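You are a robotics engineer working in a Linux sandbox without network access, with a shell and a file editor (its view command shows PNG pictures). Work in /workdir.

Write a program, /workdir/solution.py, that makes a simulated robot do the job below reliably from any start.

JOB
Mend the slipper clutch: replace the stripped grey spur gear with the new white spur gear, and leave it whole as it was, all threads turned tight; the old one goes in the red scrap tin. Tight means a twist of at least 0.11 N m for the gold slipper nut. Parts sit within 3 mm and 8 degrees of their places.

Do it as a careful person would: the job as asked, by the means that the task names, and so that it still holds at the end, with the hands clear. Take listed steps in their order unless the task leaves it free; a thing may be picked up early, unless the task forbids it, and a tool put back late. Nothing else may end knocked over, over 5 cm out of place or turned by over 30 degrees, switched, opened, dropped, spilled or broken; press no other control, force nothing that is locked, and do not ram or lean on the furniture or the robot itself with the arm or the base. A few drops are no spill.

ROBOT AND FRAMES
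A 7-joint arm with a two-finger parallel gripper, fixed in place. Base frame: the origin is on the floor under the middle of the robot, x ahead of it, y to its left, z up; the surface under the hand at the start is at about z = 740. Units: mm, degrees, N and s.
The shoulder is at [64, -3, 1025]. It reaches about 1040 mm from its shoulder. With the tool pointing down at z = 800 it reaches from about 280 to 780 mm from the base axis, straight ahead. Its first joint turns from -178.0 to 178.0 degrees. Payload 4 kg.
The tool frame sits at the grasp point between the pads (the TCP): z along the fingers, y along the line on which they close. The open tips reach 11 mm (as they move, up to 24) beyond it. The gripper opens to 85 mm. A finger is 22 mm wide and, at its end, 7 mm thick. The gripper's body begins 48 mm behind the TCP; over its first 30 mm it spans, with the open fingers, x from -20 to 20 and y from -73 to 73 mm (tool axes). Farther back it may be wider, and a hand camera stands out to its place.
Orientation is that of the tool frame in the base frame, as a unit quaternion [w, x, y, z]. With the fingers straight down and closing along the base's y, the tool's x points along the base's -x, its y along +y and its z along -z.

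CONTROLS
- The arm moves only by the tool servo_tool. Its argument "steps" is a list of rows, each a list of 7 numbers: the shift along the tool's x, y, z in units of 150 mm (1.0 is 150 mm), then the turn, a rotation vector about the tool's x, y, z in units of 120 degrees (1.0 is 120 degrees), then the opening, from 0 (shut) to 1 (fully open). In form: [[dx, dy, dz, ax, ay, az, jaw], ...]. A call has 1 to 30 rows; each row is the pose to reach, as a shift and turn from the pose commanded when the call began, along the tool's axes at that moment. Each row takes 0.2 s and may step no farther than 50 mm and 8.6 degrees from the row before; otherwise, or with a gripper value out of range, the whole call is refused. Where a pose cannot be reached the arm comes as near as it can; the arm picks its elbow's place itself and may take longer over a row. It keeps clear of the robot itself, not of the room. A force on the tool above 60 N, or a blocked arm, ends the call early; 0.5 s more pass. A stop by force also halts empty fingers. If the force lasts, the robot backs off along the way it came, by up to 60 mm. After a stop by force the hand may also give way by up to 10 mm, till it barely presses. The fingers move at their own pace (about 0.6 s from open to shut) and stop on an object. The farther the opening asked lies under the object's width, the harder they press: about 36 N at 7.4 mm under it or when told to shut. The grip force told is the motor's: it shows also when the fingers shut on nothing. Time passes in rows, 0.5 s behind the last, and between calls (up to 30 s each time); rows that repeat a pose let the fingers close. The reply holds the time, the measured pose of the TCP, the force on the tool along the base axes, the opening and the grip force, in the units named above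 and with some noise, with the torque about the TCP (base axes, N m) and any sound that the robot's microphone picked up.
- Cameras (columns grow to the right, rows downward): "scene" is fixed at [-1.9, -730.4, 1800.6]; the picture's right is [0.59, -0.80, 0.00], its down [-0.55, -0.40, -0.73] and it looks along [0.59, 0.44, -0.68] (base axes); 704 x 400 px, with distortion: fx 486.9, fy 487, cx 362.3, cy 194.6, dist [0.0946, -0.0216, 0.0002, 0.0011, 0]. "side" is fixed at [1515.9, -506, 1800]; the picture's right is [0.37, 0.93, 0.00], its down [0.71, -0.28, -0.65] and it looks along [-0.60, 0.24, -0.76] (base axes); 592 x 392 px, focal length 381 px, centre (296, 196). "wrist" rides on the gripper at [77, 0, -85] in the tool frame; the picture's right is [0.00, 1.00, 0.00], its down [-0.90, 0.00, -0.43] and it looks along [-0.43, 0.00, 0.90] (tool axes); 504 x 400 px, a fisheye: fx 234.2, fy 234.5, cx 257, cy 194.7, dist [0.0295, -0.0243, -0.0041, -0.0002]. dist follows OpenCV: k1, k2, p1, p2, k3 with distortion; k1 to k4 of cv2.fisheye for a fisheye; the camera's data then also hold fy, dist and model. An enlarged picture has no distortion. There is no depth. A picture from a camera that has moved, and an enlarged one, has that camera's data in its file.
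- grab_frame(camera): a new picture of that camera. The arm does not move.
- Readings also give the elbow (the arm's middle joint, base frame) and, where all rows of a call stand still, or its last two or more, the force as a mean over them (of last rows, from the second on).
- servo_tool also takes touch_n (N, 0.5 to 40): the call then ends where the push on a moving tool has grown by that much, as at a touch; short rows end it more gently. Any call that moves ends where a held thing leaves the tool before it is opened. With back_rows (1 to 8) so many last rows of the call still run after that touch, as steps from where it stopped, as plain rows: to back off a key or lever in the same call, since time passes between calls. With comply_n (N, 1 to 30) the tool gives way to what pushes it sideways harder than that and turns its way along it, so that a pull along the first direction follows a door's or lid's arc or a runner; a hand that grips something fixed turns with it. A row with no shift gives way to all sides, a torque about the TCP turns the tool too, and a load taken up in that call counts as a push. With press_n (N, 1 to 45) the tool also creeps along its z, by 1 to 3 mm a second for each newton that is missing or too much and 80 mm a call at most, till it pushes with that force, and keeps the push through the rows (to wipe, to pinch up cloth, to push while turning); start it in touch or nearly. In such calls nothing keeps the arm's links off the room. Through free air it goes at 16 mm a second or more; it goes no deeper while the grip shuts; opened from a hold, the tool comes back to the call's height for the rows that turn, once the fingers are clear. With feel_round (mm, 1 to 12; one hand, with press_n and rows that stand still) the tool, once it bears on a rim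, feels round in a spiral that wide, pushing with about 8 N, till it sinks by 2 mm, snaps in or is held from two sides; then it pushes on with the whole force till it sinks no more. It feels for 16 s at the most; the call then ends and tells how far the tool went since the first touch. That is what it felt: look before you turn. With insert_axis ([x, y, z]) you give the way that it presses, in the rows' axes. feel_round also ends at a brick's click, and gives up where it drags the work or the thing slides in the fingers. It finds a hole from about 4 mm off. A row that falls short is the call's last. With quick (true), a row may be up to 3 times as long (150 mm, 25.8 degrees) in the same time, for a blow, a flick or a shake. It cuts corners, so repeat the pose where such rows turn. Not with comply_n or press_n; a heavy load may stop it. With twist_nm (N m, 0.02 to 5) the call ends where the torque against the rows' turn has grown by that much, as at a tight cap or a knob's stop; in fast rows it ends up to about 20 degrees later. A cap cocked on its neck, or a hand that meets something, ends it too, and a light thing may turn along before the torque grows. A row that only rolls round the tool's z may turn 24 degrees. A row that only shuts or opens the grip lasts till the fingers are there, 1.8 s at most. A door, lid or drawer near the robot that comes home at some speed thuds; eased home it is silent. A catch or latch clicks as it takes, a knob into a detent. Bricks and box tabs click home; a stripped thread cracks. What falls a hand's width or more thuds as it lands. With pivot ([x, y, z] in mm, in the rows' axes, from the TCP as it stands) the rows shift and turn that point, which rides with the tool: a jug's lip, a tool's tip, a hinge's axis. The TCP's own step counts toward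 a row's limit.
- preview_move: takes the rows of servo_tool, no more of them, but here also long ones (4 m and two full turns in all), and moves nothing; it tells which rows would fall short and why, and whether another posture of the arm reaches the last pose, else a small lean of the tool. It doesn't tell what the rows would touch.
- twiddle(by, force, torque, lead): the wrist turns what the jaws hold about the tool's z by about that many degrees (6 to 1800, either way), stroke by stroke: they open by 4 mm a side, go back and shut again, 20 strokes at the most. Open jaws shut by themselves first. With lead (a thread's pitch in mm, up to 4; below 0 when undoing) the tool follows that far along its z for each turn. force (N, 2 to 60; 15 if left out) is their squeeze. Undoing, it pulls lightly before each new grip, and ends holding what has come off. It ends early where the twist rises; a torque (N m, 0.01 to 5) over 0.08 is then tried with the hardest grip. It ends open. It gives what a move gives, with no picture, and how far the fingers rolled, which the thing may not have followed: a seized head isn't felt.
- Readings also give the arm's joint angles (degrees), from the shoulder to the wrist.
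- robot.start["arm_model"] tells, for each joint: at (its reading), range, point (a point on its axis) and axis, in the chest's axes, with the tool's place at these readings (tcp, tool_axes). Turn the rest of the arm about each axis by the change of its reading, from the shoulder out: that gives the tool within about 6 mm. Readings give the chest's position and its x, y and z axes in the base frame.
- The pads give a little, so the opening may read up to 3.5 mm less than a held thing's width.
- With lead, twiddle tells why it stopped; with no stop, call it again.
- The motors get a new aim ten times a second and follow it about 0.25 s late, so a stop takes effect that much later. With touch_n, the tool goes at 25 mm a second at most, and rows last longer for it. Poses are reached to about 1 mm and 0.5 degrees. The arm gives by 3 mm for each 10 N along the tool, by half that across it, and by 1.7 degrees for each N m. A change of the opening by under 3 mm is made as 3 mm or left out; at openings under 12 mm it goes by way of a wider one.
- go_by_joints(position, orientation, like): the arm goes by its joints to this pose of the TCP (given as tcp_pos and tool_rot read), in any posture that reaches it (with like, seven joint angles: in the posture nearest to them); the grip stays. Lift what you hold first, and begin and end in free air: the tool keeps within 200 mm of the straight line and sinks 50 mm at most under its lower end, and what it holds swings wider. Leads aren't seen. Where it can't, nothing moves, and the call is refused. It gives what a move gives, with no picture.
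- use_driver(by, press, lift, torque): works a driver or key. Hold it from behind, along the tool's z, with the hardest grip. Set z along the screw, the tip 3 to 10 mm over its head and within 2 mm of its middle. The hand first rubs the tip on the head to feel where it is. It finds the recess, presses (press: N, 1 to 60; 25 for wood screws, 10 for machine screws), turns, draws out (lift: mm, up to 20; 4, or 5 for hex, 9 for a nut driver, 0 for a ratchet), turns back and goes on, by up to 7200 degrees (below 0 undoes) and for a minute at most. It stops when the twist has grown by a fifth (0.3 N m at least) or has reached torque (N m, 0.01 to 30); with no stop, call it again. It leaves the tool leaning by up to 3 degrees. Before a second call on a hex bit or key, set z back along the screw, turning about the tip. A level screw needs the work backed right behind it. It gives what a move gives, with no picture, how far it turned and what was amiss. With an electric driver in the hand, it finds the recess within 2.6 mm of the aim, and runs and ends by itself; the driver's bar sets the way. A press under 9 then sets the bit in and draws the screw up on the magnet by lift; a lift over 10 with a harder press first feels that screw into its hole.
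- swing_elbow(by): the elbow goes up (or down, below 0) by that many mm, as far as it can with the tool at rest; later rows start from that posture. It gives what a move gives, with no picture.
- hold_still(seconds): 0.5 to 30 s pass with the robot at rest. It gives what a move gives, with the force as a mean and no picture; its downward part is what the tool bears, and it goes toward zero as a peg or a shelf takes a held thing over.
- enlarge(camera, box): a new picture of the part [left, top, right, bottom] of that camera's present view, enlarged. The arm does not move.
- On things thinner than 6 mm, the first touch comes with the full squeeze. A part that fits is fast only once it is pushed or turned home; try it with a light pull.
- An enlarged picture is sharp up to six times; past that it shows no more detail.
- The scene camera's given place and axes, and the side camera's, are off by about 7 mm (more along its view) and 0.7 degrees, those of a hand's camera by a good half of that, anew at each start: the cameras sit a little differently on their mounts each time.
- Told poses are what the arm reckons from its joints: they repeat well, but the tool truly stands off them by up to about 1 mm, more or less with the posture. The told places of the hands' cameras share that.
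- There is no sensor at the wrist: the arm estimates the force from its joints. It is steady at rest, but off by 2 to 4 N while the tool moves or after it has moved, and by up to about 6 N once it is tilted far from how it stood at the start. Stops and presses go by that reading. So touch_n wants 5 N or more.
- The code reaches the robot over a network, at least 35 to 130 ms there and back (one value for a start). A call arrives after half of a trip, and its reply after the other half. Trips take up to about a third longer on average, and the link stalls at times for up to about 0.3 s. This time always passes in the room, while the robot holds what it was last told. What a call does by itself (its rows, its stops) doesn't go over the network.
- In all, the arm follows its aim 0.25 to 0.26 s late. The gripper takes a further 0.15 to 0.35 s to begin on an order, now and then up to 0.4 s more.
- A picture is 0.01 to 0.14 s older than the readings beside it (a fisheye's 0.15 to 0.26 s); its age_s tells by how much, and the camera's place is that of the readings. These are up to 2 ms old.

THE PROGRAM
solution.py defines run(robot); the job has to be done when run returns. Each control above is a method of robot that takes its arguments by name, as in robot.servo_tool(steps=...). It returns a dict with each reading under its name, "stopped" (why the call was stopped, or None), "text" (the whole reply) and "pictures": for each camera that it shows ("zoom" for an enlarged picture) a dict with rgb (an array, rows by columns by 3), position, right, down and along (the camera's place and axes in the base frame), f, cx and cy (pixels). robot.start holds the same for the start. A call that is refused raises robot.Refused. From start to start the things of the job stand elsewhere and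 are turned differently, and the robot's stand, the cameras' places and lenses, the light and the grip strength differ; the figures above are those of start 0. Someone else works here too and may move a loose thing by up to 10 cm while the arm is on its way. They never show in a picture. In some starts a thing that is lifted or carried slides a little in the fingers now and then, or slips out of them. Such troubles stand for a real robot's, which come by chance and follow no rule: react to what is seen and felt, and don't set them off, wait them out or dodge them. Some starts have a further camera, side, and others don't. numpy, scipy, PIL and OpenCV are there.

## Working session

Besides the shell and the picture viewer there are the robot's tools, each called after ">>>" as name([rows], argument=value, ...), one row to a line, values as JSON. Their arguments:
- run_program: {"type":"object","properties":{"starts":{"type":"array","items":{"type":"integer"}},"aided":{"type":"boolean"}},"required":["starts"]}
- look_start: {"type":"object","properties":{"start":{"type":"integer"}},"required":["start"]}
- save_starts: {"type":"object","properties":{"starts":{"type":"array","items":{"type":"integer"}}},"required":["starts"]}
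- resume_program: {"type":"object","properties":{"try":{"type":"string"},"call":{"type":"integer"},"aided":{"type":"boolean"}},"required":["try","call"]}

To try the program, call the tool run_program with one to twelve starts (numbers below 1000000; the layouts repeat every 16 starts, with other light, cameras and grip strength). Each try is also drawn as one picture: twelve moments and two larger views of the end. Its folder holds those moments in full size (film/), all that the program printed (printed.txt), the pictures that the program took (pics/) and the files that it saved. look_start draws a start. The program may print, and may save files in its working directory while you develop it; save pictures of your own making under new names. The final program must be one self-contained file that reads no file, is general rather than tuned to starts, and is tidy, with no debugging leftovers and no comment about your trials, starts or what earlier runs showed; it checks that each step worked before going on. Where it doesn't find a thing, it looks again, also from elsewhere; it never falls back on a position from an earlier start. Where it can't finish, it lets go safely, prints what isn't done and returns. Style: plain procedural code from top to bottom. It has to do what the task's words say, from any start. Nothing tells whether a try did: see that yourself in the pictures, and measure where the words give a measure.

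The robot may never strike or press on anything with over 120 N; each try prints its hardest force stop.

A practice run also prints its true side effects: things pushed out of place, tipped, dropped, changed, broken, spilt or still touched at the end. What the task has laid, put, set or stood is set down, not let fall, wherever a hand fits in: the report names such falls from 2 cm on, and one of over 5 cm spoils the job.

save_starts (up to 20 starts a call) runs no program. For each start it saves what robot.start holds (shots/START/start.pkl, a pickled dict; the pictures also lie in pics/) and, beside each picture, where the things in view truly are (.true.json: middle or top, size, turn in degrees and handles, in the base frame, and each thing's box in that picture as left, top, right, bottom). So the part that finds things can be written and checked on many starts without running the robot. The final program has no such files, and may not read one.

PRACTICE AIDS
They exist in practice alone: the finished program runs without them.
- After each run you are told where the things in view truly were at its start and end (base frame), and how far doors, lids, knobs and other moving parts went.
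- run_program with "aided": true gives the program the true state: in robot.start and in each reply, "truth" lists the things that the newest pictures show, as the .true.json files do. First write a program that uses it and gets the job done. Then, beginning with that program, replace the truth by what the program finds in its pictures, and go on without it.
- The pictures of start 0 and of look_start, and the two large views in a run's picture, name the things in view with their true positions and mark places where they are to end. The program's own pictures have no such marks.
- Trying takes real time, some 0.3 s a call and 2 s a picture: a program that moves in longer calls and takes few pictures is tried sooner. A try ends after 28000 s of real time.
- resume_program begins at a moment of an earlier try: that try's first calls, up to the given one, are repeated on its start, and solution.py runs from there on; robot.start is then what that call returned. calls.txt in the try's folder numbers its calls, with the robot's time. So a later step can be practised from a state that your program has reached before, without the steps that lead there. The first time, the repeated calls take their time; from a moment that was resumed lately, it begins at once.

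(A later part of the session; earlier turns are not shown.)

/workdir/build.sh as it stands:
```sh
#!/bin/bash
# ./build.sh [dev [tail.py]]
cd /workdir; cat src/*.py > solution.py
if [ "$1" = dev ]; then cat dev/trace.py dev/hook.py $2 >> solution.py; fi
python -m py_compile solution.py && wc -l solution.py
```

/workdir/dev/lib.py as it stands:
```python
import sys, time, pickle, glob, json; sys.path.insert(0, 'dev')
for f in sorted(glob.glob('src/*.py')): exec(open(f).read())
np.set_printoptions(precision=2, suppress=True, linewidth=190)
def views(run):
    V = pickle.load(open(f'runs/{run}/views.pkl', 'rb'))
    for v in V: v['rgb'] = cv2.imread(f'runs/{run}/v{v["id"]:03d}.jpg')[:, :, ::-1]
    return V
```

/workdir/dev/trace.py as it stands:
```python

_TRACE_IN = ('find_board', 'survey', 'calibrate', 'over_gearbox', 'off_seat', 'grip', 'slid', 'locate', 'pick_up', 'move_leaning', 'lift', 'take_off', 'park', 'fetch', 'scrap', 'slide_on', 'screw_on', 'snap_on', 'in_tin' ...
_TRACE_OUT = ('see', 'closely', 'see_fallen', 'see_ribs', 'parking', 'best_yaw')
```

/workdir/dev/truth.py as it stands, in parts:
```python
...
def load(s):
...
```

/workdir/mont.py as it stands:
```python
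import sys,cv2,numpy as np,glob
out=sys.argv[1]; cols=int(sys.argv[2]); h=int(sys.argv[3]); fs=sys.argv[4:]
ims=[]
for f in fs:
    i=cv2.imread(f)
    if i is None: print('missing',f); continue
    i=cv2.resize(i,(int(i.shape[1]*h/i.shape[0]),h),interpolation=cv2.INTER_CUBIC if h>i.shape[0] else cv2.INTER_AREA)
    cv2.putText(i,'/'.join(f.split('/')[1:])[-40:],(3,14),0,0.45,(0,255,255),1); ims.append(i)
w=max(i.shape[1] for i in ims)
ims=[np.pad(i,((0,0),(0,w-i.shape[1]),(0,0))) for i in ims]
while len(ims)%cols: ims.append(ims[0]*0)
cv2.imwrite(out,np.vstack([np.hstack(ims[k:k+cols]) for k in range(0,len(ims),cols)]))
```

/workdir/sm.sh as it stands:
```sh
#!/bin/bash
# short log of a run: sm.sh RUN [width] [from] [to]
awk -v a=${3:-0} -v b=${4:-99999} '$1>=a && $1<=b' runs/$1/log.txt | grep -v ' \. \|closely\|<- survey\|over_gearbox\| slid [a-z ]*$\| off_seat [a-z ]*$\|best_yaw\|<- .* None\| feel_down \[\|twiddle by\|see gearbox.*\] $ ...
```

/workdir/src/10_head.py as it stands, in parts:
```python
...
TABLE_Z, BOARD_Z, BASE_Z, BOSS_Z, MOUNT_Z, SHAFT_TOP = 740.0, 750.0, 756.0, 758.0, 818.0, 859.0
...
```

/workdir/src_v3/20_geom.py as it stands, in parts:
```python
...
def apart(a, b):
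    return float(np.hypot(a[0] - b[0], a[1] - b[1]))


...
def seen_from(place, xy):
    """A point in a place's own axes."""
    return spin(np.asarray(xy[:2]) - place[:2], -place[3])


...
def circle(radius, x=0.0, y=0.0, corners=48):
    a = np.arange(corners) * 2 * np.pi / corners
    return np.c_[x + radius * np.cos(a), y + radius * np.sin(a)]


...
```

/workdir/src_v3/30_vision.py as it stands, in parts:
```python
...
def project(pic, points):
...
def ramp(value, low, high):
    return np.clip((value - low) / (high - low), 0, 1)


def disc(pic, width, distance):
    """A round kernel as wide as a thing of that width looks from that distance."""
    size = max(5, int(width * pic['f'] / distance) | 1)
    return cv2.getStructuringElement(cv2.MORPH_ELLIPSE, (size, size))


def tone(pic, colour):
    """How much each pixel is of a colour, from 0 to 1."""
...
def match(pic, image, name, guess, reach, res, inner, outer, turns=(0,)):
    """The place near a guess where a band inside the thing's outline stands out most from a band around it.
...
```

>>> run_program(starts=[158,159,160,161,162,163,164,165,166,167], aided=true)

```text
start 158: the program ran to its end; ended at 819 s after 352 calls; force stops 0; side effects: sp worn was dropped, not set down; picture: runs/026_start158/film.png
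truly, at the start (base frame, mm): new white spur gear middle [385.0, -200.0, 761.0], turned -90.0 degrees; black gear cover middle [433.0, -419.0, 843.0], turned -90.0 degrees; red scrap tin top [480.0, -271.0, 754.0], turned 135.0 degrees; long red spring middle [458.0, -59.0, 765.0], turned -90.0 degrees; gold shock body middle [455.0, -5.0, 767.0], turned -90.0 degrees; gold spring cup middle [458.0, -112.0, 754.0], turned -90.0 degrees; white spring divider middle [398.0, -112.0, 753.0], turned -90.0 degrees; shock stand middle [458.0, 98.0, 767.0], turned -90.0 degrees; grey parts board middle [458.0, 98.0, 753.0], turned -90.0 degrees; red scrap tin middle [480.0, -271.0, 759.0], turned 135.0 degrees; shock pair leaflet middle [717.0, 98.0, 873.0], turned -90.0 degrees
truly, at the end (base frame, mm): new white spur gear middle [434.0, -412.0, 831.0], turned -90.0 degrees; black gear cover middle [433.0, -419.0, 843.0], turned -90.0 degrees; stripped grey spur gear middle [498.0, -258.0, 765.0], turned -135.0 degrees; red scrap tin top [480.0, -271.0, 754.0], turned 135.0 degrees; red scrap tin middle [480.0, -271.0, 759.0], turned 135.0 degrees; gold spring cup middle [458.0, -112.0, 754.0], turned -90.0 degrees; test gearbox middle [433.0, -412.0, 804.0], turned -90.0 degrees; white spring divider middle [398.0, -112.0, 753.0], turned -90.0 degrees; long red spring middle [458.0, -59.0, 765.0], turned -90.0 degrees; blue parts board middle [433.0, -412.0, 751.0], turned -90.0 degrees; short blue spring middle [398.0, -59.0, 758.0], turned -90.0 degrees; slipper clutch leaflet middle [744.0, -382.0, 873.0], turned -82.0 degrees; gold shock body middle [455.0, -5.0, 767.0], turned -90.0 degrees; shock stand middle [458.0, 98.0, 767.0], turned -90.0 degrees;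 grey parts board middle [458.0, 98.0, 753.0], turned -90.0 degrees; shock pair leaflet middle [717.0, 98.0, 873.0], turned -90.0 degrees
Done.
sim 819.3 real 512 pics 71

start 159: the program ran to its end; ended at 954 s after 379 calls; force stops 0; side effects: none; picture: runs/026_start159/film.png
truly, at the start (base frame, mm): new white spur gear middle [335.0, -250.0, 761.0], turned -90.0 degrees; black gear cover middle [383.0, -469.0, 843.0], turned -90.0 degrees; red scrap tin top [445.0, -274.0, 754.0], turned -90.0 degrees; test gearbox middle [383.0, -462.0, 804.0], turned -90.0 degrees; red scrap tin middle [445.0, -274.0, 759.0], turned -90.0 degrees; white spring divider middle [348.0, -162.0, 753.0], turned -90.0 degrees; gold spring cup middle [408.0, -162.0, 754.0], turned -90.0 degrees; blue parts board middle [383.0, -462.0, 751.0], turned -90.0 degrees; short blue spring middle [348.0, -109.0, 758.0], turned -90.0 degrees; long red spring middle [408.0, -109.0, 765.0], turned -90.0 degrees; gold shock body middle [405.0, -55.0, 767.0], turned -90.0 degrees
truly, at the end (base frame, mm): new white spur gear middle [383.0, -462.0, 831.0], turned -91.0 degrees; black gear cover middle [383.0, -469.0, 843.0], turned -90.0 degrees; stripped grey spur gear middle [445.0, -273.0, 757.0], turned 0.0 degrees; red scrap tin top [445.0, -274.0, 754.0], turned -90.0 degrees; red scrap tin middle [445.0, -274.0, 759.0], turned -90.0 degrees; gold spring cup middle [408.0, -162.0, 754.0], turned -90.0 degrees; white spring divider middle [348.0, -162.0, 753.0], turned -90.0 degrees; black rod end middle [466.0, -135.0, 761.0], turned -90.0 degrees; long red spring middle [408.0, -109.0, 765.0], turned -90.0 degrees; test gearbox middle [383.0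, -462.0, 804.0], turned -90.0 degrees; short blue spring middle [348.0, -109.0, 758.0], turned -90.0 degrees; blue parts board middle [383.0, -462.0, 751.0], turned -90.0 degrees; gold shock body middle [405.0, -55.0, 767.0], turned -90.0 degrees; shock stand middle [408.0, 48.0, 767.0], turned -90.0 degrees; slipper clutch leaflet middle [661.0, -519.0, 873.0], turned -93.0 degrees; grey parts board middle [408.0, 48.0, 753.0], turned -90.0 degrees
Done.
sim 954.3 real 597 pics 73

start 160: the program ran to its end; ended at 860 s after 367 calls; force stops 0; side effects: none; picture: runs/026_start160/film.png
truly, at the start (base frame, mm): new white spur gear middle [350.0, 385.0, 761.0], turned 0.0 degrees; black gear cover middle [568.0, 433.0, 843.0], turned 0.0 degrees; red scrap tin top [374.0, 495.0, 754.0], turned 0.0 degrees; test gearbox middle [562.0, 433.0, 804.0], turned 0.0 degrees
truly, at the end (base frame, mm): new white spur gear middle [562.0, 433.0, 831.0], turned 1.0 degrees; black gear cover middle [569.0, 433.0, 843.0], turned 0.0 degrees; stripped grey spur gear middle [374.0, 495.0, 757.0], turned -90.0 degrees; red scrap tin top [374.0, 495.0, 754.0], turned 0.0 degrees; red scrap tin middle [374.0, 495.0, 759.0], turned 0.0 degrees; black rod end middle [235.0, 516.0, 761.0], turned 0.0 degrees; gold spring cup middle [262.0, 458.0, 754.0], turned 0.0 degrees; long red spring middle [209.0, 458.0, 765.0], turned 0.0 degrees; slipper clutch leaflet middle [533.0, 715.0, 873.0], turned -3.0 degrees; white spring divider middle [262.0, 398.0, 753.0], turned 0.0 degrees; test gearbox middle [562.0, 433.0, 804.0], turned 0.0 degrees; short blue spring middle [209.0, 398.0, 758.0], turned 0.0 degrees; blue parts board middle [562.0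, 433.0, 751.0], turned 0.0 degrees; gold shock body middle [155.0, 455.0, 767.0], turned 0.0 degrees; shock stand middle [52.0, 458.0, 767.0], turned 0.0 degrees; shock pair leaflet middle [52.0, 717.0, 873.0], turned 0.0 degrees
Done.
sim 859.6 real 513 pics 75

start 161: the program ran to its end; ended at 587 s after 373 calls; force stops 0; side effects: sp worn was dropped, not set down; picture: runs/026_start161/film.png
truly, at the start (base frame, mm): new white spur gear middle [555.0, 60.0, 761.0], turned -45.0 degrees; black gear cover middle [744.0, -61.0, 843.0], turned -45.0 degrees; red scrap tin top [589.0, -66.0, 753.0], turned 49.0 degrees; red scrap tin middle [588.0, -66.0, 758.0], turned 49.0 degrees; white spring divider middle [502.0, 131.0, 753.0], turned -45.0 degrees; test gearbox middle [739.0, -56.0, 804.0], turned -45.0 degrees; short blue spring middle [465.0, 169.0, 758.0], turned -45.0 degrees; gold spring cup middle [545.0, 174.0, 754.0], turned -45.0 degrees; blue parts board middle [739.0, -56.0, 751.0], turned -45.0 degrees; long red spring middle [507.0, 211.0, 765.0], turned -45.0 degrees
truly, at the end (base frame, mm): new white spur gear middle [555.0, 60.0, 761.0], turned -45.0 degrees; purple pressure plate middle [646.0, 131.0, 753.0], turned -163.0 degrees; slipper spring middle [625.0, 93.0, 756.0], turned -45.0 degrees; gold slipper nut middle [672.0, -114.0, 755.0], turned -30.0 degrees; black gear cover middle [659.0, 33.0, 775.0], turned -45.0 degrees; stripped grey spur gear middle [463.0, 6.0, 743.0], turned 105.0 degrees; red scrap tin top [588.0, -67.0, 753.0], turned 48.0 degrees; test gearbox middle [739.0, -56.0, 804.0], turned -45.0 degrees; blue parts board middle [739.0, -56.0, 751.0], turned -45.0 degrees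; red scrap tin middle [588.0, -68.0, 758.0], turned 48.0 degrees; slipper clutch leaflet middle [933.0, 183.0, 873.0], turned -40.0 degrees; gold spring cup middle [545.0, 174.0, 754.0], turned -45.0 degrees; white spring divider middle [502.0, 131.0, 753.0], turned -45.0 degrees; black rod end middle [566.0, 234.0, 761.0], turned -45.0 degrees; long red spring middle [507.0, 211.0, 765.0], turned -45.0 degrees; short blue spring middle [465.0, 169.0, 758.0], turned -45.0 degrees
Not done: the old gear is not found. Left to do: old gear (scrap), new gear (slide_on), plate (slide_on), spring (slide_on), nut (screw_on), cover (snap_on)
sim 586.7 real 394 pics 149

start 162: the program ran to its end; ended at 907 s after 400 calls; force stops 0; side effects: none; picture: runs/026_start162/film.png
truly, at the start (base frame, mm): new white spur gear middle [555.0, 60.0, 761.0], turned -45.0 degrees; black gear cover middle [744.0, -61.0, 843.0], turned -45.0 degrees; red scrap tin top [648.0, 85.0, 754.0], turned 131.0 degrees; shock stand middle [396.0, 322.0, 767.0], turned -45.0 degrees; grey parts board middle [396.0, 322.0, 753.0], turned -45.0 degrees; gold shock body middle [467.0, 247.0, 767.0], turned -45.0 degrees; long red spring middle [507.0, 211.0, 765.0], turned -45.0 degrees; short blue spring middle [465.0, 169.0, 758.0], turned -45.0 degrees; white spring divider middle [502.0, 131.0, 753.0], turned -45.0 degrees; gold spring cup middle [545.0, 174.0, 754.0], turned -45.0 degrees; shock pair leaflet middle [579.0, 505.0, 873.0], turned -45.0 degrees
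truly, at the end (base frame, mm): new white spur gear middle [739.0, -56.0, 831.0], turned -104.0 degrees; black gear cover middle [744.0, -61.0, 843.0], turned -45.0 degrees; stripped grey spur gear middle [647.0, 85.0, 757.0], turned 42.0 degrees; red scrap tin top [648.0, 85.0, 754.0], turned 131.0 degrees; red scrap tin middle [648.0, 85.0, 759.0], turned 131.0 degrees; gold spring cup middle [545.0, 174.0, 754.0], turned -45.0 degrees; white spring divider middle [502.0, 131.0, 753.0], turned -45.0 degrees; test gearbox middle [739.0, -56.0, 804.0], turned -45.0 degrees; blue parts board middle [739.0, -56.0, 751.0], turned -45.0 degrees; black rod end middle [566.0, 234.0, 761.0], turned -45.0 degrees; long red spring middle [507.0, 211.0, 765.0], turned -45.0 degrees; short blue spring middle [465.0, 169.0, 758.0], turned -45.0 degrees; gold shock body middle [467.0, 247.0, 767.0], turned -45.0 degrees; slipper clutch leaflet middle [974.0, 111.0, 873.0], turned -50.0 degrees; shock stand middle [396.0, 322.0, 767.0], turned -45.0 degrees; grey parts board middle [396.0, 322.0, 753.0], turned -45.0 degrees
Done.
sim 906.7 real 566 pics 79

start 163: the program ran to its end; ended at 947 s after 427 calls; force stops 0; side effects: none; picture: runs/026_start163/film.png
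truly, at the start (base frame, mm): new white spur gear middle [385.0, -350.0, 761.0], turned -90.0 degrees; black gear cover middle [433.0, -569.0, 843.0], turned -90.0 degrees; red scrap tin top [496.0, -428.0, 754.0], turned 170.0 degrees; gold shock body middle [455.0, -155.0, 767.0], turned -90.0 degrees; long red spring middle [458.0, -209.0, 765.0], turned -90.0 degrees; white spring divider middle [398.0, -262.0, 753.0], turned -90.0 degrees; gold spring cup middle [458.0, -262.0, 754.0], turned -90.0 degrees; shock stand middle [458.0, -52.0, 767.0], turned -90.0 degrees; grey parts board middle [458.0, -52.0, 753.0], turned -90.0 degrees; red scrap tin middle [496.0, -428.0, 759.0], turned 170.0 degrees; shock pair leaflet middle [717.0, -52.0, 873.0], turned -90.0 degrees
truly, at the end (base frame, mm): new white spur gear middle [434.0, -562.0, 831.0], turned -89.0 degrees; black gear cover middle [433.0, -568.0, 843.0], turned -90.0 degrees; stripped grey spur gear middle [495.0, -428.0, 757.0], turned -101.0 degrees; red scrap tin top [496.0, -428.0, 754.0], turned 170.0 degrees; red scrap tin middle [496.0, -428.0, 759.0], turned 170.0 degrees; black rod end middle [516.0, -235.0, 761.0], turned -90.0 degrees; white spring divider middle [398.0, -262.0, 753.0], turned -90.0 degrees; test gearbox middle [433.0, -562.0, 804.0], turned -90.0 degrees; blue parts board middle [433.0, -562.0, 751.0], turned -90.0 degrees; short blue spring middle [398.0, -209.0, 758.0], turned -90.0 degrees; gold shock body middle [455.0, -155.0, 767.0], turned -90.0 degrees; slipper clutch leaflet middle [694.0, -650.0, 873.0], turned -94.0 degrees; shock stand middle [458.0, -52.0, 767.0], turned -90.0 degrees; grey parts board middle [458.0, -52.0, 753.0], turned -90.0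 degrees; shock pair leaflet middle [717.0, -52.0, 873.0], turned -90.0 degrees
Done.
sim 947.4 real 573 pics 82

start 164: the program ran to its end; ended at 694 s after 401 calls; force stops 0; side effects: none; picture: runs/026_start164/film.png
truly, at the start (base frame, mm): new white spur gear middle [520.0, 95.0, 761.0], turned -45.0 degrees; black gear cover middle [708.0, -25.0, 843.0], turned -45.0 degrees; red scrap tin top [637.0, 105.0, 754.0], turned 112.0 degrees; test gearbox middle [704.0, -21.0, 804.0], turned -45.0 degrees
truly, at the end (base frame, mm): new white spur gear middle [704.0, -21.0, 831.0], turned -45.0 degrees; purple pressure plate middle [704.0, -21.0, 837.0], turned -47.0 degrees; slipper spring middle [704.0, -21.0, 846.0], turned -45.0 degrees; gold slipper nut middle [671.0, -70.0, 759.0], turned 105.0 degrees; black gear cover middle [581.0, 19.0, 775.0], turned -45.0 degrees; stripped grey spur gear middle [637.0, 106.0, 757.0], turned 22.0 degrees; red scrap tin top [637.0, 105.0, 754.0], turned 112.0 degrees; test gearbox middle [704.0, -21.0, 804.0], turned -45.0 degrees; blue parts board middle [704.0, -21.0, 751.0], turned -45.0 degrees; red scrap tin middle [637.0, 105.0, 759.0], turned 112.0 degrees; slipper clutch leaflet middle [906.0, 175.0, 873.0], turned -60.0 degrees; white spring divider middle [467.0, 167.0, 753.0], turned -45.0 degrees; gold spring cup middle [509.0, 209.0, 754.0], turned -45.0 degrees; black rod end middle [531.0, 269.0, 761.0], turned -45.0 degrees; short blue spring middle [429.0, 204.0, 758.0], turned -45.0 degrees; long red spring middle [472.0, 247.0, 765.0], turned -45.0 degrees
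Not done: the nut cannot be picked up. Left to do: nut (screw_on), cover (snap_on)
sim 694.0 real 402 pics 73

start 165: the program ran to its end; ended at 617 s after 347 calls; force stops 0; side effects: none; picture: runs/026_start165/film.png
truly, at the start (base frame, mm): new white spur gear middle [335.0, -250.0, 761.0], turned -90.0 degrees; black gear cover middle [383.0, -469.0, 843.0], turned -90.0 degrees; red scrap tin top [445.0, -274.0, 754.0], turned -90.0 degrees; test gearbox middle [383.0, -462.0, 804.0], turned -90.0 degrees; blue parts board middle [383.0, -462.0, 751.0], turned -90.0 degrees
truly, at the end (base frame, mm): new white spur gear middle [383.0, -462.0, 831.0], turned -90.0 degrees; purple pressure plate middle [308.0, -487.0, 753.0], turned -117.0 degrees; slipper spring middle [444.0, -376.0, 756.0], turned -90.0 degrees; gold slipper nut middle [312.0, -465.0, 755.0], turned -16.0 degrees; black gear cover middle [331.0, -347.0, 775.0], turned -90.0 degrees; stripped grey spur gear middle [446.0, -273.0, 757.0], turned 64.0 degrees; red scrap tin top [445.0, -274.0, 754.0], turned -90.0 degrees; test gearbox middle [383.0, -462.0, 804.0], turned -90.0 degrees; blue parts board middle [383.0, -462.0, 751.0], turned -90.0 degrees; red scrap tin middle [445.0, -274.0, 759.0], turned -90.0 degrees; slipper clutch leaflet middle [632.0, -558.0, 873.0], turned -94.0 degrees; white spring divider middle [348.0, -162.0, 753.0], turned -90.0 degrees; short blue spring middle [348.0, -109.0, 758.0], turned -90.0 degrees; parts tub middle [340.0, -930.0, 979.0], turned 0.0 degrees; parts tub lid middle [340.0, -930.0, 996.0], turned 0.0 degrees
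Not done: the plate cannot be picked up. Left to do: plate (slide_on), spring (slide_on), nut (screw_on), cover (snap_on)
sim 617.4 real 364 pics 64

start 166: the program ran to its end; ended at 896 s after 376 calls; force stops 0; side effects: none; picture: runs/026_start166/film.png
truly, at the start (base frame, mm): new white spur gear middle [385.0, -350.0, 761.0], turned -90.0 degrees; black gear cover middle [433.0, -569.0, 843.0], turned -90.0 degrees; red scrap tin top [495.0, -374.0, 754.0], turned -90.0 degrees; white spring divider middle [398.0, -262.0, 753.0], turned -90.0 degrees; short blue spring middle [398.0, -209.0, 758.0], turned -90.0 degrees; gold spring cup middle [458.0, -262.0, 754.0], turned -90.0 degrees; red scrap tin middle [495.0, -374.0, 759.0], turned -90.0 degrees; long red spring middle [458.0, -209.0, 765.0], turned -90.0 degrees; test gearbox middle [433.0, -562.0, 804.0], turned -90.0 degrees; gold shock body middle [455.0, -155.0, 767.0], turned -90.0 degrees; black rod end middle [516.0, -235.0, 761.0], turned -90.0 degrees; blue parts board middle [433.0, -562.0, 751.0], turned -90.0 degrees; shock stand middle [458.0, -52.0, 767.0], turned -90.0 degrees
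truly, at the end (base frame, mm): new white spur gear middle [433.0, -562.0, 831.0], turned -90.0 degrees; black gear cover middle [434.0, -569.0, 843.0], turned -90.0 degrees; stripped grey spur gear middle [496.0, -373.0, 757.0], turned 179.0 degrees; red scrap tin top [495.0, -374.0, 754.0], turned -90.0 degrees; red scrap tin middle [495.0, -374.0, 759.0], turned -90.0 degrees; black rod end middle [516.0, -235.0, 761.0], turned -90.0 degrees; gold spring cup middle [458.0, -262.0, 754.0], turned -90.0 degrees; long red spring middle [458.0, -209.0, 765.0], turned -90.0 degrees; white spring divider middle [398.0, -262.0, 753.0], turned -90.0 degrees; test gearbox middle [434.0, -562.0, 804.0], turned -90.0 degrees; short blue spring middle [398.0, -209.0, 758.0], turned -90.0 degrees; blue parts board middle [433.0, -562.0, 751.0], turned -90.0 degrees; gold shock body middle [455.0, -155.0, 767.0], turned -90.0 degrees; slipper clutch leaflet middle [744.0, -570.0, 873.0], turned -70.0 degrees; shock stand middle [458.0, -52.0, 767.0], turned -90.0 degrees; shock pair leaflet middle [717.0, -52.0, 873.0], turned -90.0 degrees
Done.
sim 895.8 real 565 pics 73

start 167: the program ran to its end; ended at 815 s after 352 calls; force stops 0; side effects: none; picture: runs/026_start167/film.png
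truly, at the start (base frame, mm): new white spur gear middle [484.0, 131.0, 761.0], turned -45.0 degrees; black gear cover middle [673.0, 10.0, 843.0], turned -45.0 degrees; red scrap tin top [623.0, 156.0, 754.0], turned 139.0 degrees; white spring divider middle [431.0, 202.0, 753.0], turned -45.0 degrees; short blue spring middle [394.0, 240.0, 758.0], turned -45.0 degrees; gold spring cup middle [474.0, 245.0, 754.0], turned -45.0 degrees; long red spring middle [436.0, 282.0, 765.0], turned -45.0 degrees; gold shock body middle [396.0, 317.0, 767.0], turned -45.0 degrees; black rod end middle [496.0, 305.0, 761.0], turned -45.0 degrees; red scrap tin middle [623.0, 156.0, 759.0], turned 139.0 degrees; test gearbox middle [668.0, 15.0, 804.0], turned -45.0 degrees; shock stand middle [325.0, 393.0, 767.0], turned -45.0 degrees; grey parts board middle [325.0, 393.0, 753.0], turned -45.0 degrees; blue parts board middle [668.0, 15.0, 751.0], turned -45.0 degrees
truly, at the end (base frame, mm): new white spur gear middle [669.0, 14.0, 831.0], turned -45.0 degrees; black gear cover middle [673.0, 10.0, 843.0], turned -45.0 degrees; stripped grey spur gear middle [623.0, 157.0, 757.0], turned 179.0 degrees; red scrap tin top [623.0, 156.0, 754.0], turned 139.0 degrees; red scrap tin middle [623.0, 156.0, 759.0], turned 139.0 degrees; test gearbox middle [668.0, 15.0, 804.0], turned -45.0 degrees; gold spring cup middle [474.0, 245.0, 754.0], turned -45.0 degrees; blue parts board middle [668.0, 15.0, 751.0], turned -45.0 degrees; black rod end middle [496.0, 305.0, 761.0], turned -45.0 degrees; slipper clutch leaflet middle [898.0, 199.0, 873.0], turned -41.0 degrees; white spring divider middle [431.0, 202.0, 753.0], turned -45.0 degrees; long red spring middle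 [436.0, 282.0, 765.0], turned -45.0 degrees; short blue spring middle [394.0, 240.0, 758.0], turned -45.0 degrees; gold shock body middle [396.0, 317.0, 767.0], turned -45.0 degrees; shock stand middle [325.0, 393.0, 767.0], turned -45.0 degrees; shock pair leaflet middle [508.0, 576.0, 873.0], turned -45.0 degrees
Done.
sim 815.1 real 524 pics 72
```

```bash
cd /workdir && ./build.sh > /dev/null; grep -v ' \. ' runs/026_*/log.txt | grep 'DROP' | sed 's/runs.026_start//; s/.log.txt//; s/  */ /g'; echo; ./sm.sh 026_start158 190 340 440 | head -50
```

```text
158: 62.2 DROP cover at [-122.29 -58.85] 855.2
158: 354.0 DROP spring at [-0.26 -0.21] 905.1
158: 438.0 DROP old gear at [-171.72 78.2 ] 904.7
159: 282.4 DROP nut at [-0.68 -1.25] 905.5
159: 432.6 DROP spring at [0.04 0.08] 894.8
159: 484.5 DROP plate at [-0.18 -0.34] 904.5
160: 320.0 DROP spring at [-0.26 -0.14] 894.7
160: 365.2 DROP plate at [0.89 0.6 ] 890.9
160: 415.5 DROP old gear at [0.46 0.05] 872.5
161: 285.3 DROP nut at [0.05 0.7 ] 905.2
161: 415.0 DROP plate at [-198.29 66.06] 904.8
161: 481.6 DROP old gear at [-144.67 -120.15] 904.4
162: 308.9 DROP nut at [ 4.71 -90.07] 830.2
162: 370.1 DROP spring at [-0.13 0.17] 888.5
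162: 422.4 DROP plate at [ 52.45 -83.24] 867.0
163: 289.8 DROP nut at [0.77 0.95] 905.3
163: 411.5 DROP plate at [-0.07 0.52] 884.3
163: 565.0 DROP spring at [ 46.3 -88.7] 905.3
164: 348.9 DROP plate at [ 82.92 -83.21] 904.8
164: 401.8 DROP old gear at [0.19 0.02] 872.1
164: 566.3 DROP nut at [ 6.46 -71.14] 904.2
165: 382.8 DROP old gear at [0.38 0.04] 904.1
165: 486.8 DROP plate at [ 16.83 -25.49] 904.8
166: 299.1 DROP nut at [-0.01 -0.37] 904.9
166: 378.0 DROP spring at [-0.47 0.53] 905.0
166: 433.3 DROP plate at [-0.22 -0.38] 905.5
167: 317.1 DROP spring at [0.06 0.22] 881.1
167: 396.8 DROP old gear at [-0.01 0.01] 905.2

 341.5 see gearbox p27 25 -> [ 431.91 -410.36 818. -89.84] 
 345.8 <- grip True held [ 0.07 0. -26.7 -0.24] 
 349.1 <- take_off True 
 349.1 park spring
 349.1 parking spring 0.00 -> [ 360.53 -456.87 750. -180. ] 
 354.0 DROP spring at [-0.26 -0.21] 905.1
 355.9 <- park False 
 361.9 PIC 28 tcp [ 431.6 -410.7 915. ] yaw -90.2 {'spring': (434, -412, 846, -150, 0)}
 361.9 see gearbox p28 25 -> [ 431.82 -410.28 818. -89.79] 
 361.9 <- off_seat 0.79 
 361.9 take_off spring
 364.1 see gearbox p30 25 -> [ 431.8 -410.28 818. -89.8 ] 
 368.2 <- grip True held [ -0.62 0. -26.7 0.36] 
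 371.5 <- take_off True 
 371.5 park spring
 371.5 parking spring 0.00 -> [ 360.53 -456.87 750. -180. ] 
 379.4 <- slid 0.00 held [ -0.62 0. -26.7 0.36] 
 385.7 <- feel_down 0.20 
 390.8 PIC 31 tcp [ 359.8 -456.5 821.3] yaw 180.0 {'spring': (361, -458, 756, 120, 0)}
 390.8 see spring p31 15 -> [ 359.96 -457.3 750. -179.64] 
 390.8 <- park True 
 390.8 take_off plate
 396.4 see gearbox p32 25 -> [ 431.91 -410.21 818. -89.85] 
 400.7 <- grip True held [ 0.31 0. -25.5 -0.01] 
 404.0 <- take_off True 
 404.0 park plate
 404.0 parking plate 0.00 -> [ 348.53 -492.87 750. -90. ] 
 411.1 PIC 33 tcp [ 348.3 -492.6 830.2] yaw -89.8 {'plate': (349, -495, 808, -90, 0)}
 411.1 see plate p33 10 -> [ 348.29 -493.18 804.7 -89.85] 
 411.1 <- slid 0.40 held [ 0.31 0. -25.9 -0.01] 
 417.4 <- feel_down -1.10 
 421.7 PIC 34 tcp [ 349.2 -493.2 817.7] yaw -89.8 {'plate': (350, -495, 753, -90, 0)}
 421.7 see plate p34 15 -> [ 348.61 -493.63 750. -90.01] 
 421.7 <- park True 
 421.7 take_off old gear
 425.4 see gearbox p35 25 -> [ 431.98 -410.09 818. -89.81] 
 430.2 <- grip True held [ -0.61 0. -20.3 0.11] 
 434.1 <- take_off True 
 434.1 scrap old gear
 438.0 DROP old gear at [-171.72 78.2 ] 904.7
```

```bash
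cd /workdir && cat > dev/t_mover.py <<'E'
exec(open('dev/lib.py').read())
import re, os
for d in sorted(sum([glob.glob('runs/%s_*'%a) for a in sys.argv[1:]],[])):
    if not os.path.exists(d+'/views.pkl'): continue
    V=pickle.load(open(d+'/views.pkl','rb')); last={}; touched=set(); box=None; first=None
    for l in open(d+'/log.txt'):
        m=re.search(r'^ *[\d.]+ +grip ([a-z]+)',l)
        if m: touched.add(m[1])
        if 'held thing' in l or 'DROP' in l: touched|=set(last)
        m=re.search(r'PIC (\d+)',l)
        if not m: continue
        v=V[int(m[1])]
        if 'box' in v['truth'] and box is None: box=np.array(v['truth']['box'][:4])
        for n,t in v['truth'].items():
            if n in last and n not in touched and apart(t,last[n])>8 and box is not None and np.linalg.norm(np.array(last[n][:3])-lastv[n]['tcp'])>45:
                print(d[5:],l.split()[0],n,'from',seen_from(box,last[n]).round(),'to',seen_from(box,t).round(),'z',last[n][2],t[2],'yaw',last[n][3],t[3],'tilt',t[4],'r',round(apart(t,(60,0))))
            last[n]=t; touched.discard(n); lastv=globals().setdefault('lastv',{}); lastv[n]=v
E
python dev/t_mover.py 014 016 017 018 019 020 021 022 024 025 026
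```

```text
020_start103 416.6 plate from [ 36. -81.] to [ 63. -69.] z 753.0 753.0 yaw -137.0 -138.0 tilt 0 r 609
020_start105 470.5 nut from [97. -3.] to [ 99. -65.] z 755.0 755.0 yaw 75.0 90.0 tilt 0 r 617
022_start112 447.4 plate from [-98.  51.] to [-90. -26.] z 753.0 753.0 yaw 179.0 -159.0 tilt 0 r 579
022_start122 564.1 new from [0. 0.] to [ -6. -78.] z 831.0 831.0 yaw -45.0 -41.0 tilt 0 r 629
022_start122 564.1 box from [0. 0.] to [ -6. -78.] z 804.0 804.0 yaw -45.0 -41.0 tilt 0 r 629
022_start122 570.5 plate from [0. 0.] to [ -6. -78.] z 837.0 837.0 yaw -45.0 -41.0 tilt 0 r 629
022_start122 570.5 spring from [1. 1.] to [ -6. -78.] z 846.0 846.0 yaw -45.0 -41.0 tilt 0 r 629
025_start147 435.1 plate from [-199.    1.] to [-211.   29.] z 753.0 753.0 yaw 180.0 180.0 tilt 0 r 534
025_start149 519.4 nut from [ -0. -72.] to [-71. -67.] z 755.0 755.0 yaw -15.0 -18.0 tilt 0 r 467
025_start156 491.9 spring from [-41. -89.] to [-91. -76.] z 756.0 756.0 yaw -135.0 -147.0 tilt 0 r 530
```

```bash
cd /workdir && cat > dev/t_g.py <<'E'
exec(open('dev/lib.py').read())
import re, os
R=[]
for d in sorted(glob.glob('runs/02[456]_*')):
    V=pickle.load(open(d+'/views.pkl','rb')); k=0
    for v in V:
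        if v.get('model')!='fisheye': continue
        for n in ('new','old'):
            t=v['truth'].get(n)
            if t is None or t[2]>770 or apart(t,v['tcp'])>200 or (n=='new' and k>1): continue
            k+=1
            pic=dict(v,rgb=cv2.imread(f"{d}/v{v['id']:03d}.jpg")[:,:,::-1])
            g=[*v['tcp'][:2],750,0]
            out=[]
            for col,shape,inner,outer,turns in (('grey','new gear',40,5,(0,)),('cork','pads',40,3,(0,15,30,45)),('cork','plate',40,5,(0,))):
                im=tone(pic,col); im[int(project(pic, v['tcp'] + v['tool'] @ [11, 0, 22])[1]):]=0
                own=match(pic,im,shape,[t[0],t[1],t[2]+(3 if shape=='pads' else -3),0],6,1.2,inner,outer,turns)[1]
                rank=9
                for j in range(8):
                    p,c=match(pic,im,shape,g,200,1.2,inner,outer,turns)
                    if apart(p,t)<15: rank=j; break
                    u,w=project(pic,p[:3]).astype(int).tolist(); cv2.circle(im,(u,w),15,0.0,-1)
                out+= [own,rank]
            R.append(out)
            if n=='old' and t[2]<750: print(d,v['id'],n,t,np.array(out))
R=np.array(R); print(len(R)); print(np.percentile(R,[0,10,50,90,100],axis=0))
E
python dev/t_g.py
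```

```text
runs/026_start161 40 old (463.0, 6.0, 743.0, 105.0, 180) [0.01 9.   0.03 9.   0.08 9.  ]
runs/026_start161 46 old (463.0, 6.0, 743.0, 105.0, 180) [0.19 9.   0.03 9.   0.1  9.  ]
runs/026_start161 58 old (463.0, 6.0, 743.0, 105.0, 180) [0.04 9.   0.03 9.   0.07 9.  ]
runs/026_start161 82 old (463.0, 6.0, 743.0, 105.0, 180) [0. 9. 0. 9. 0. 9.]
runs/026_start161 105 old (463.0, 6.0, 743.0, 105.0, 180) [0.22 9.   0.04 9.   0.1  9.  ]
runs/026_start161 117 old (463.0, 6.0, 743.0, 105.0, 180) [0.05 9.   0.02 9.   0.07 9.  ]
runs/026_start161 141 old (463.0, 6.0, 743.0, 105.0, 180) [0. 9. 0. 9. 0. 9.]
72
[[0.   0.   0.   9.   0.   9.  ]
 [0.24 0.   0.02 9.   0.05 9.  ]
 [0.71 0.   0.03 9.   0.08 9.  ]
 [0.78 8.4  0.04 9.   0.11 9.  ]
 [0.84 9.   0.05 9.   0.14 9.  ]]
```

```bash
cd /workdir && python mont.py m.png 3 400 runs/026_start161/v046.jpg runs/026_start161/v105.jpg runs/026_start161/v058.jpg
```

```text
(no output)
```

View /workdir/m.png

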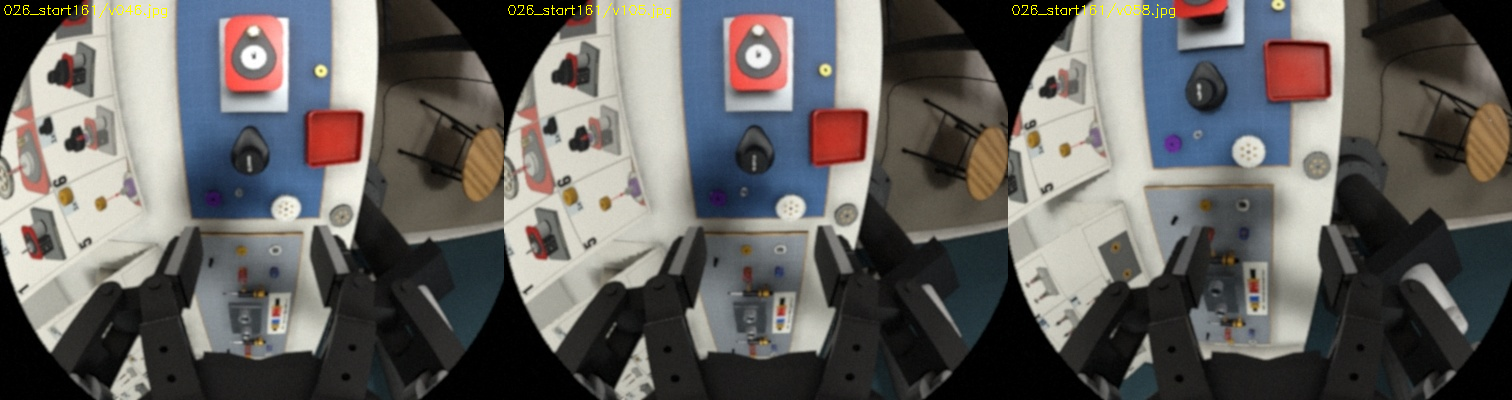

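```bash
cd /workdir && cat > dev/t_g.py <<'E'
exec(open('dev/lib.py').read())
import re, os
def dotted(pic,kw,lo,hi):
    kernel, shade = disc(pic, kw, pic['position'][2] - BOARD_Z), tone(pic,'light')*2
    c = cv2.morphologyEx(shade, cv2.MORPH_CLOSE, kernel) - cv2.morphologyEx(shade, cv2.MORPH_OPEN, kernel)
    c = cv2.morphologyEx(c, cv2.MORPH_CLOSE, kernel)
    return ramp(c,lo,hi)*tone(pic,'grey')
R=[]
for d in sorted(glob.glob('runs/02[456]_*')):
    V=pickle.load(open(d+'/views.pkl','rb')); k=0
    for v in V:
        if v.get('model')!='fisheye': continue
        for n in ('new','old'):
            t=v['truth'].get(n)
            if t is None or t[2]>770 or apart(t,v['tcp'])>200 or (n=='new' and k>1): continue
            if project(v,t[:3])[1]>project(v, v['tcp'] + v['tool'] @ [11, 0, 22])[1]-10: continue
            k+=1
            pic=dict(v,rgb=cv2.imread(f"{d}/v{v['id']:03d}.jpg")[:,:,::-1])
            g=[*v['tcp'][:2],750,0]
            out=[]
            for im,shape in ((tone(pic,'grey'),'new gear'),(dotted(pic,9,0.03,0.1),'new gear'),(dotted(pic,12,0.03,0.1),'new gear'),(0.5*dotted(pic,12,0.03,0.1)+0.5*tone(pic,'grey'),'new gear')):
                im[int(project(pic, v['tcp'] + v['tool'] @ [11, 0, 22])[1]):]=0
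                own=match(pic,im,shape,[t[0],t[1],t[2]-3,0],6,1.2,40,5)[1]
                rank=9
                for j in range(8):
                    p,c=match(pic,im,shape,g,200,1.2,40,5)
                    if apart(p,t)<15: rank=j; break
                    u,w=project(pic,p[:3]).astype(int).tolist(); cv2.circle(im,(u,w),15,0.0,-1)
                out+= [own,rank]
            R.append(out)
            if n=='old' and t[2]<750: print(d,v['id'],n,t,np.array(out))
R=np.array(R); print(len(R)); print(np.percentile(R,[0,10,50,90,100],axis=0))
E
python dev/t_g.py
```

```text
runs/026_start161 40 old (463.0, 6.0, 743.0, 105.0, 180) [0.01 9.   0.47 1.   0.51 1.   0.25 9.  ]
runs/026_start161 58 old (463.0, 6.0, 743.0, 105.0, 180) [0.04 9.   0.5  0.   0.64 0.   0.32 3.  ]
runs/026_start161 117 old (463.0, 6.0, 743.0, 105.0, 180) [0.05 9.   0.51 0.   0.65 0.   0.32 3.  ]
51
[[0.01 0.   0.15 0.   0.35 0.   0.25 0.  ]
 [0.55 0.   0.23 0.   0.51 0.   0.58 0.  ]
 [0.71 0.   0.65 0.   0.72 0.   0.71 0.  ]
 [0.79 2.   0.72 0.   0.78 0.   0.78 0.  ]
 [0.84 9.   0.79 9.   0.82 3.   0.82 9.  ]]
```

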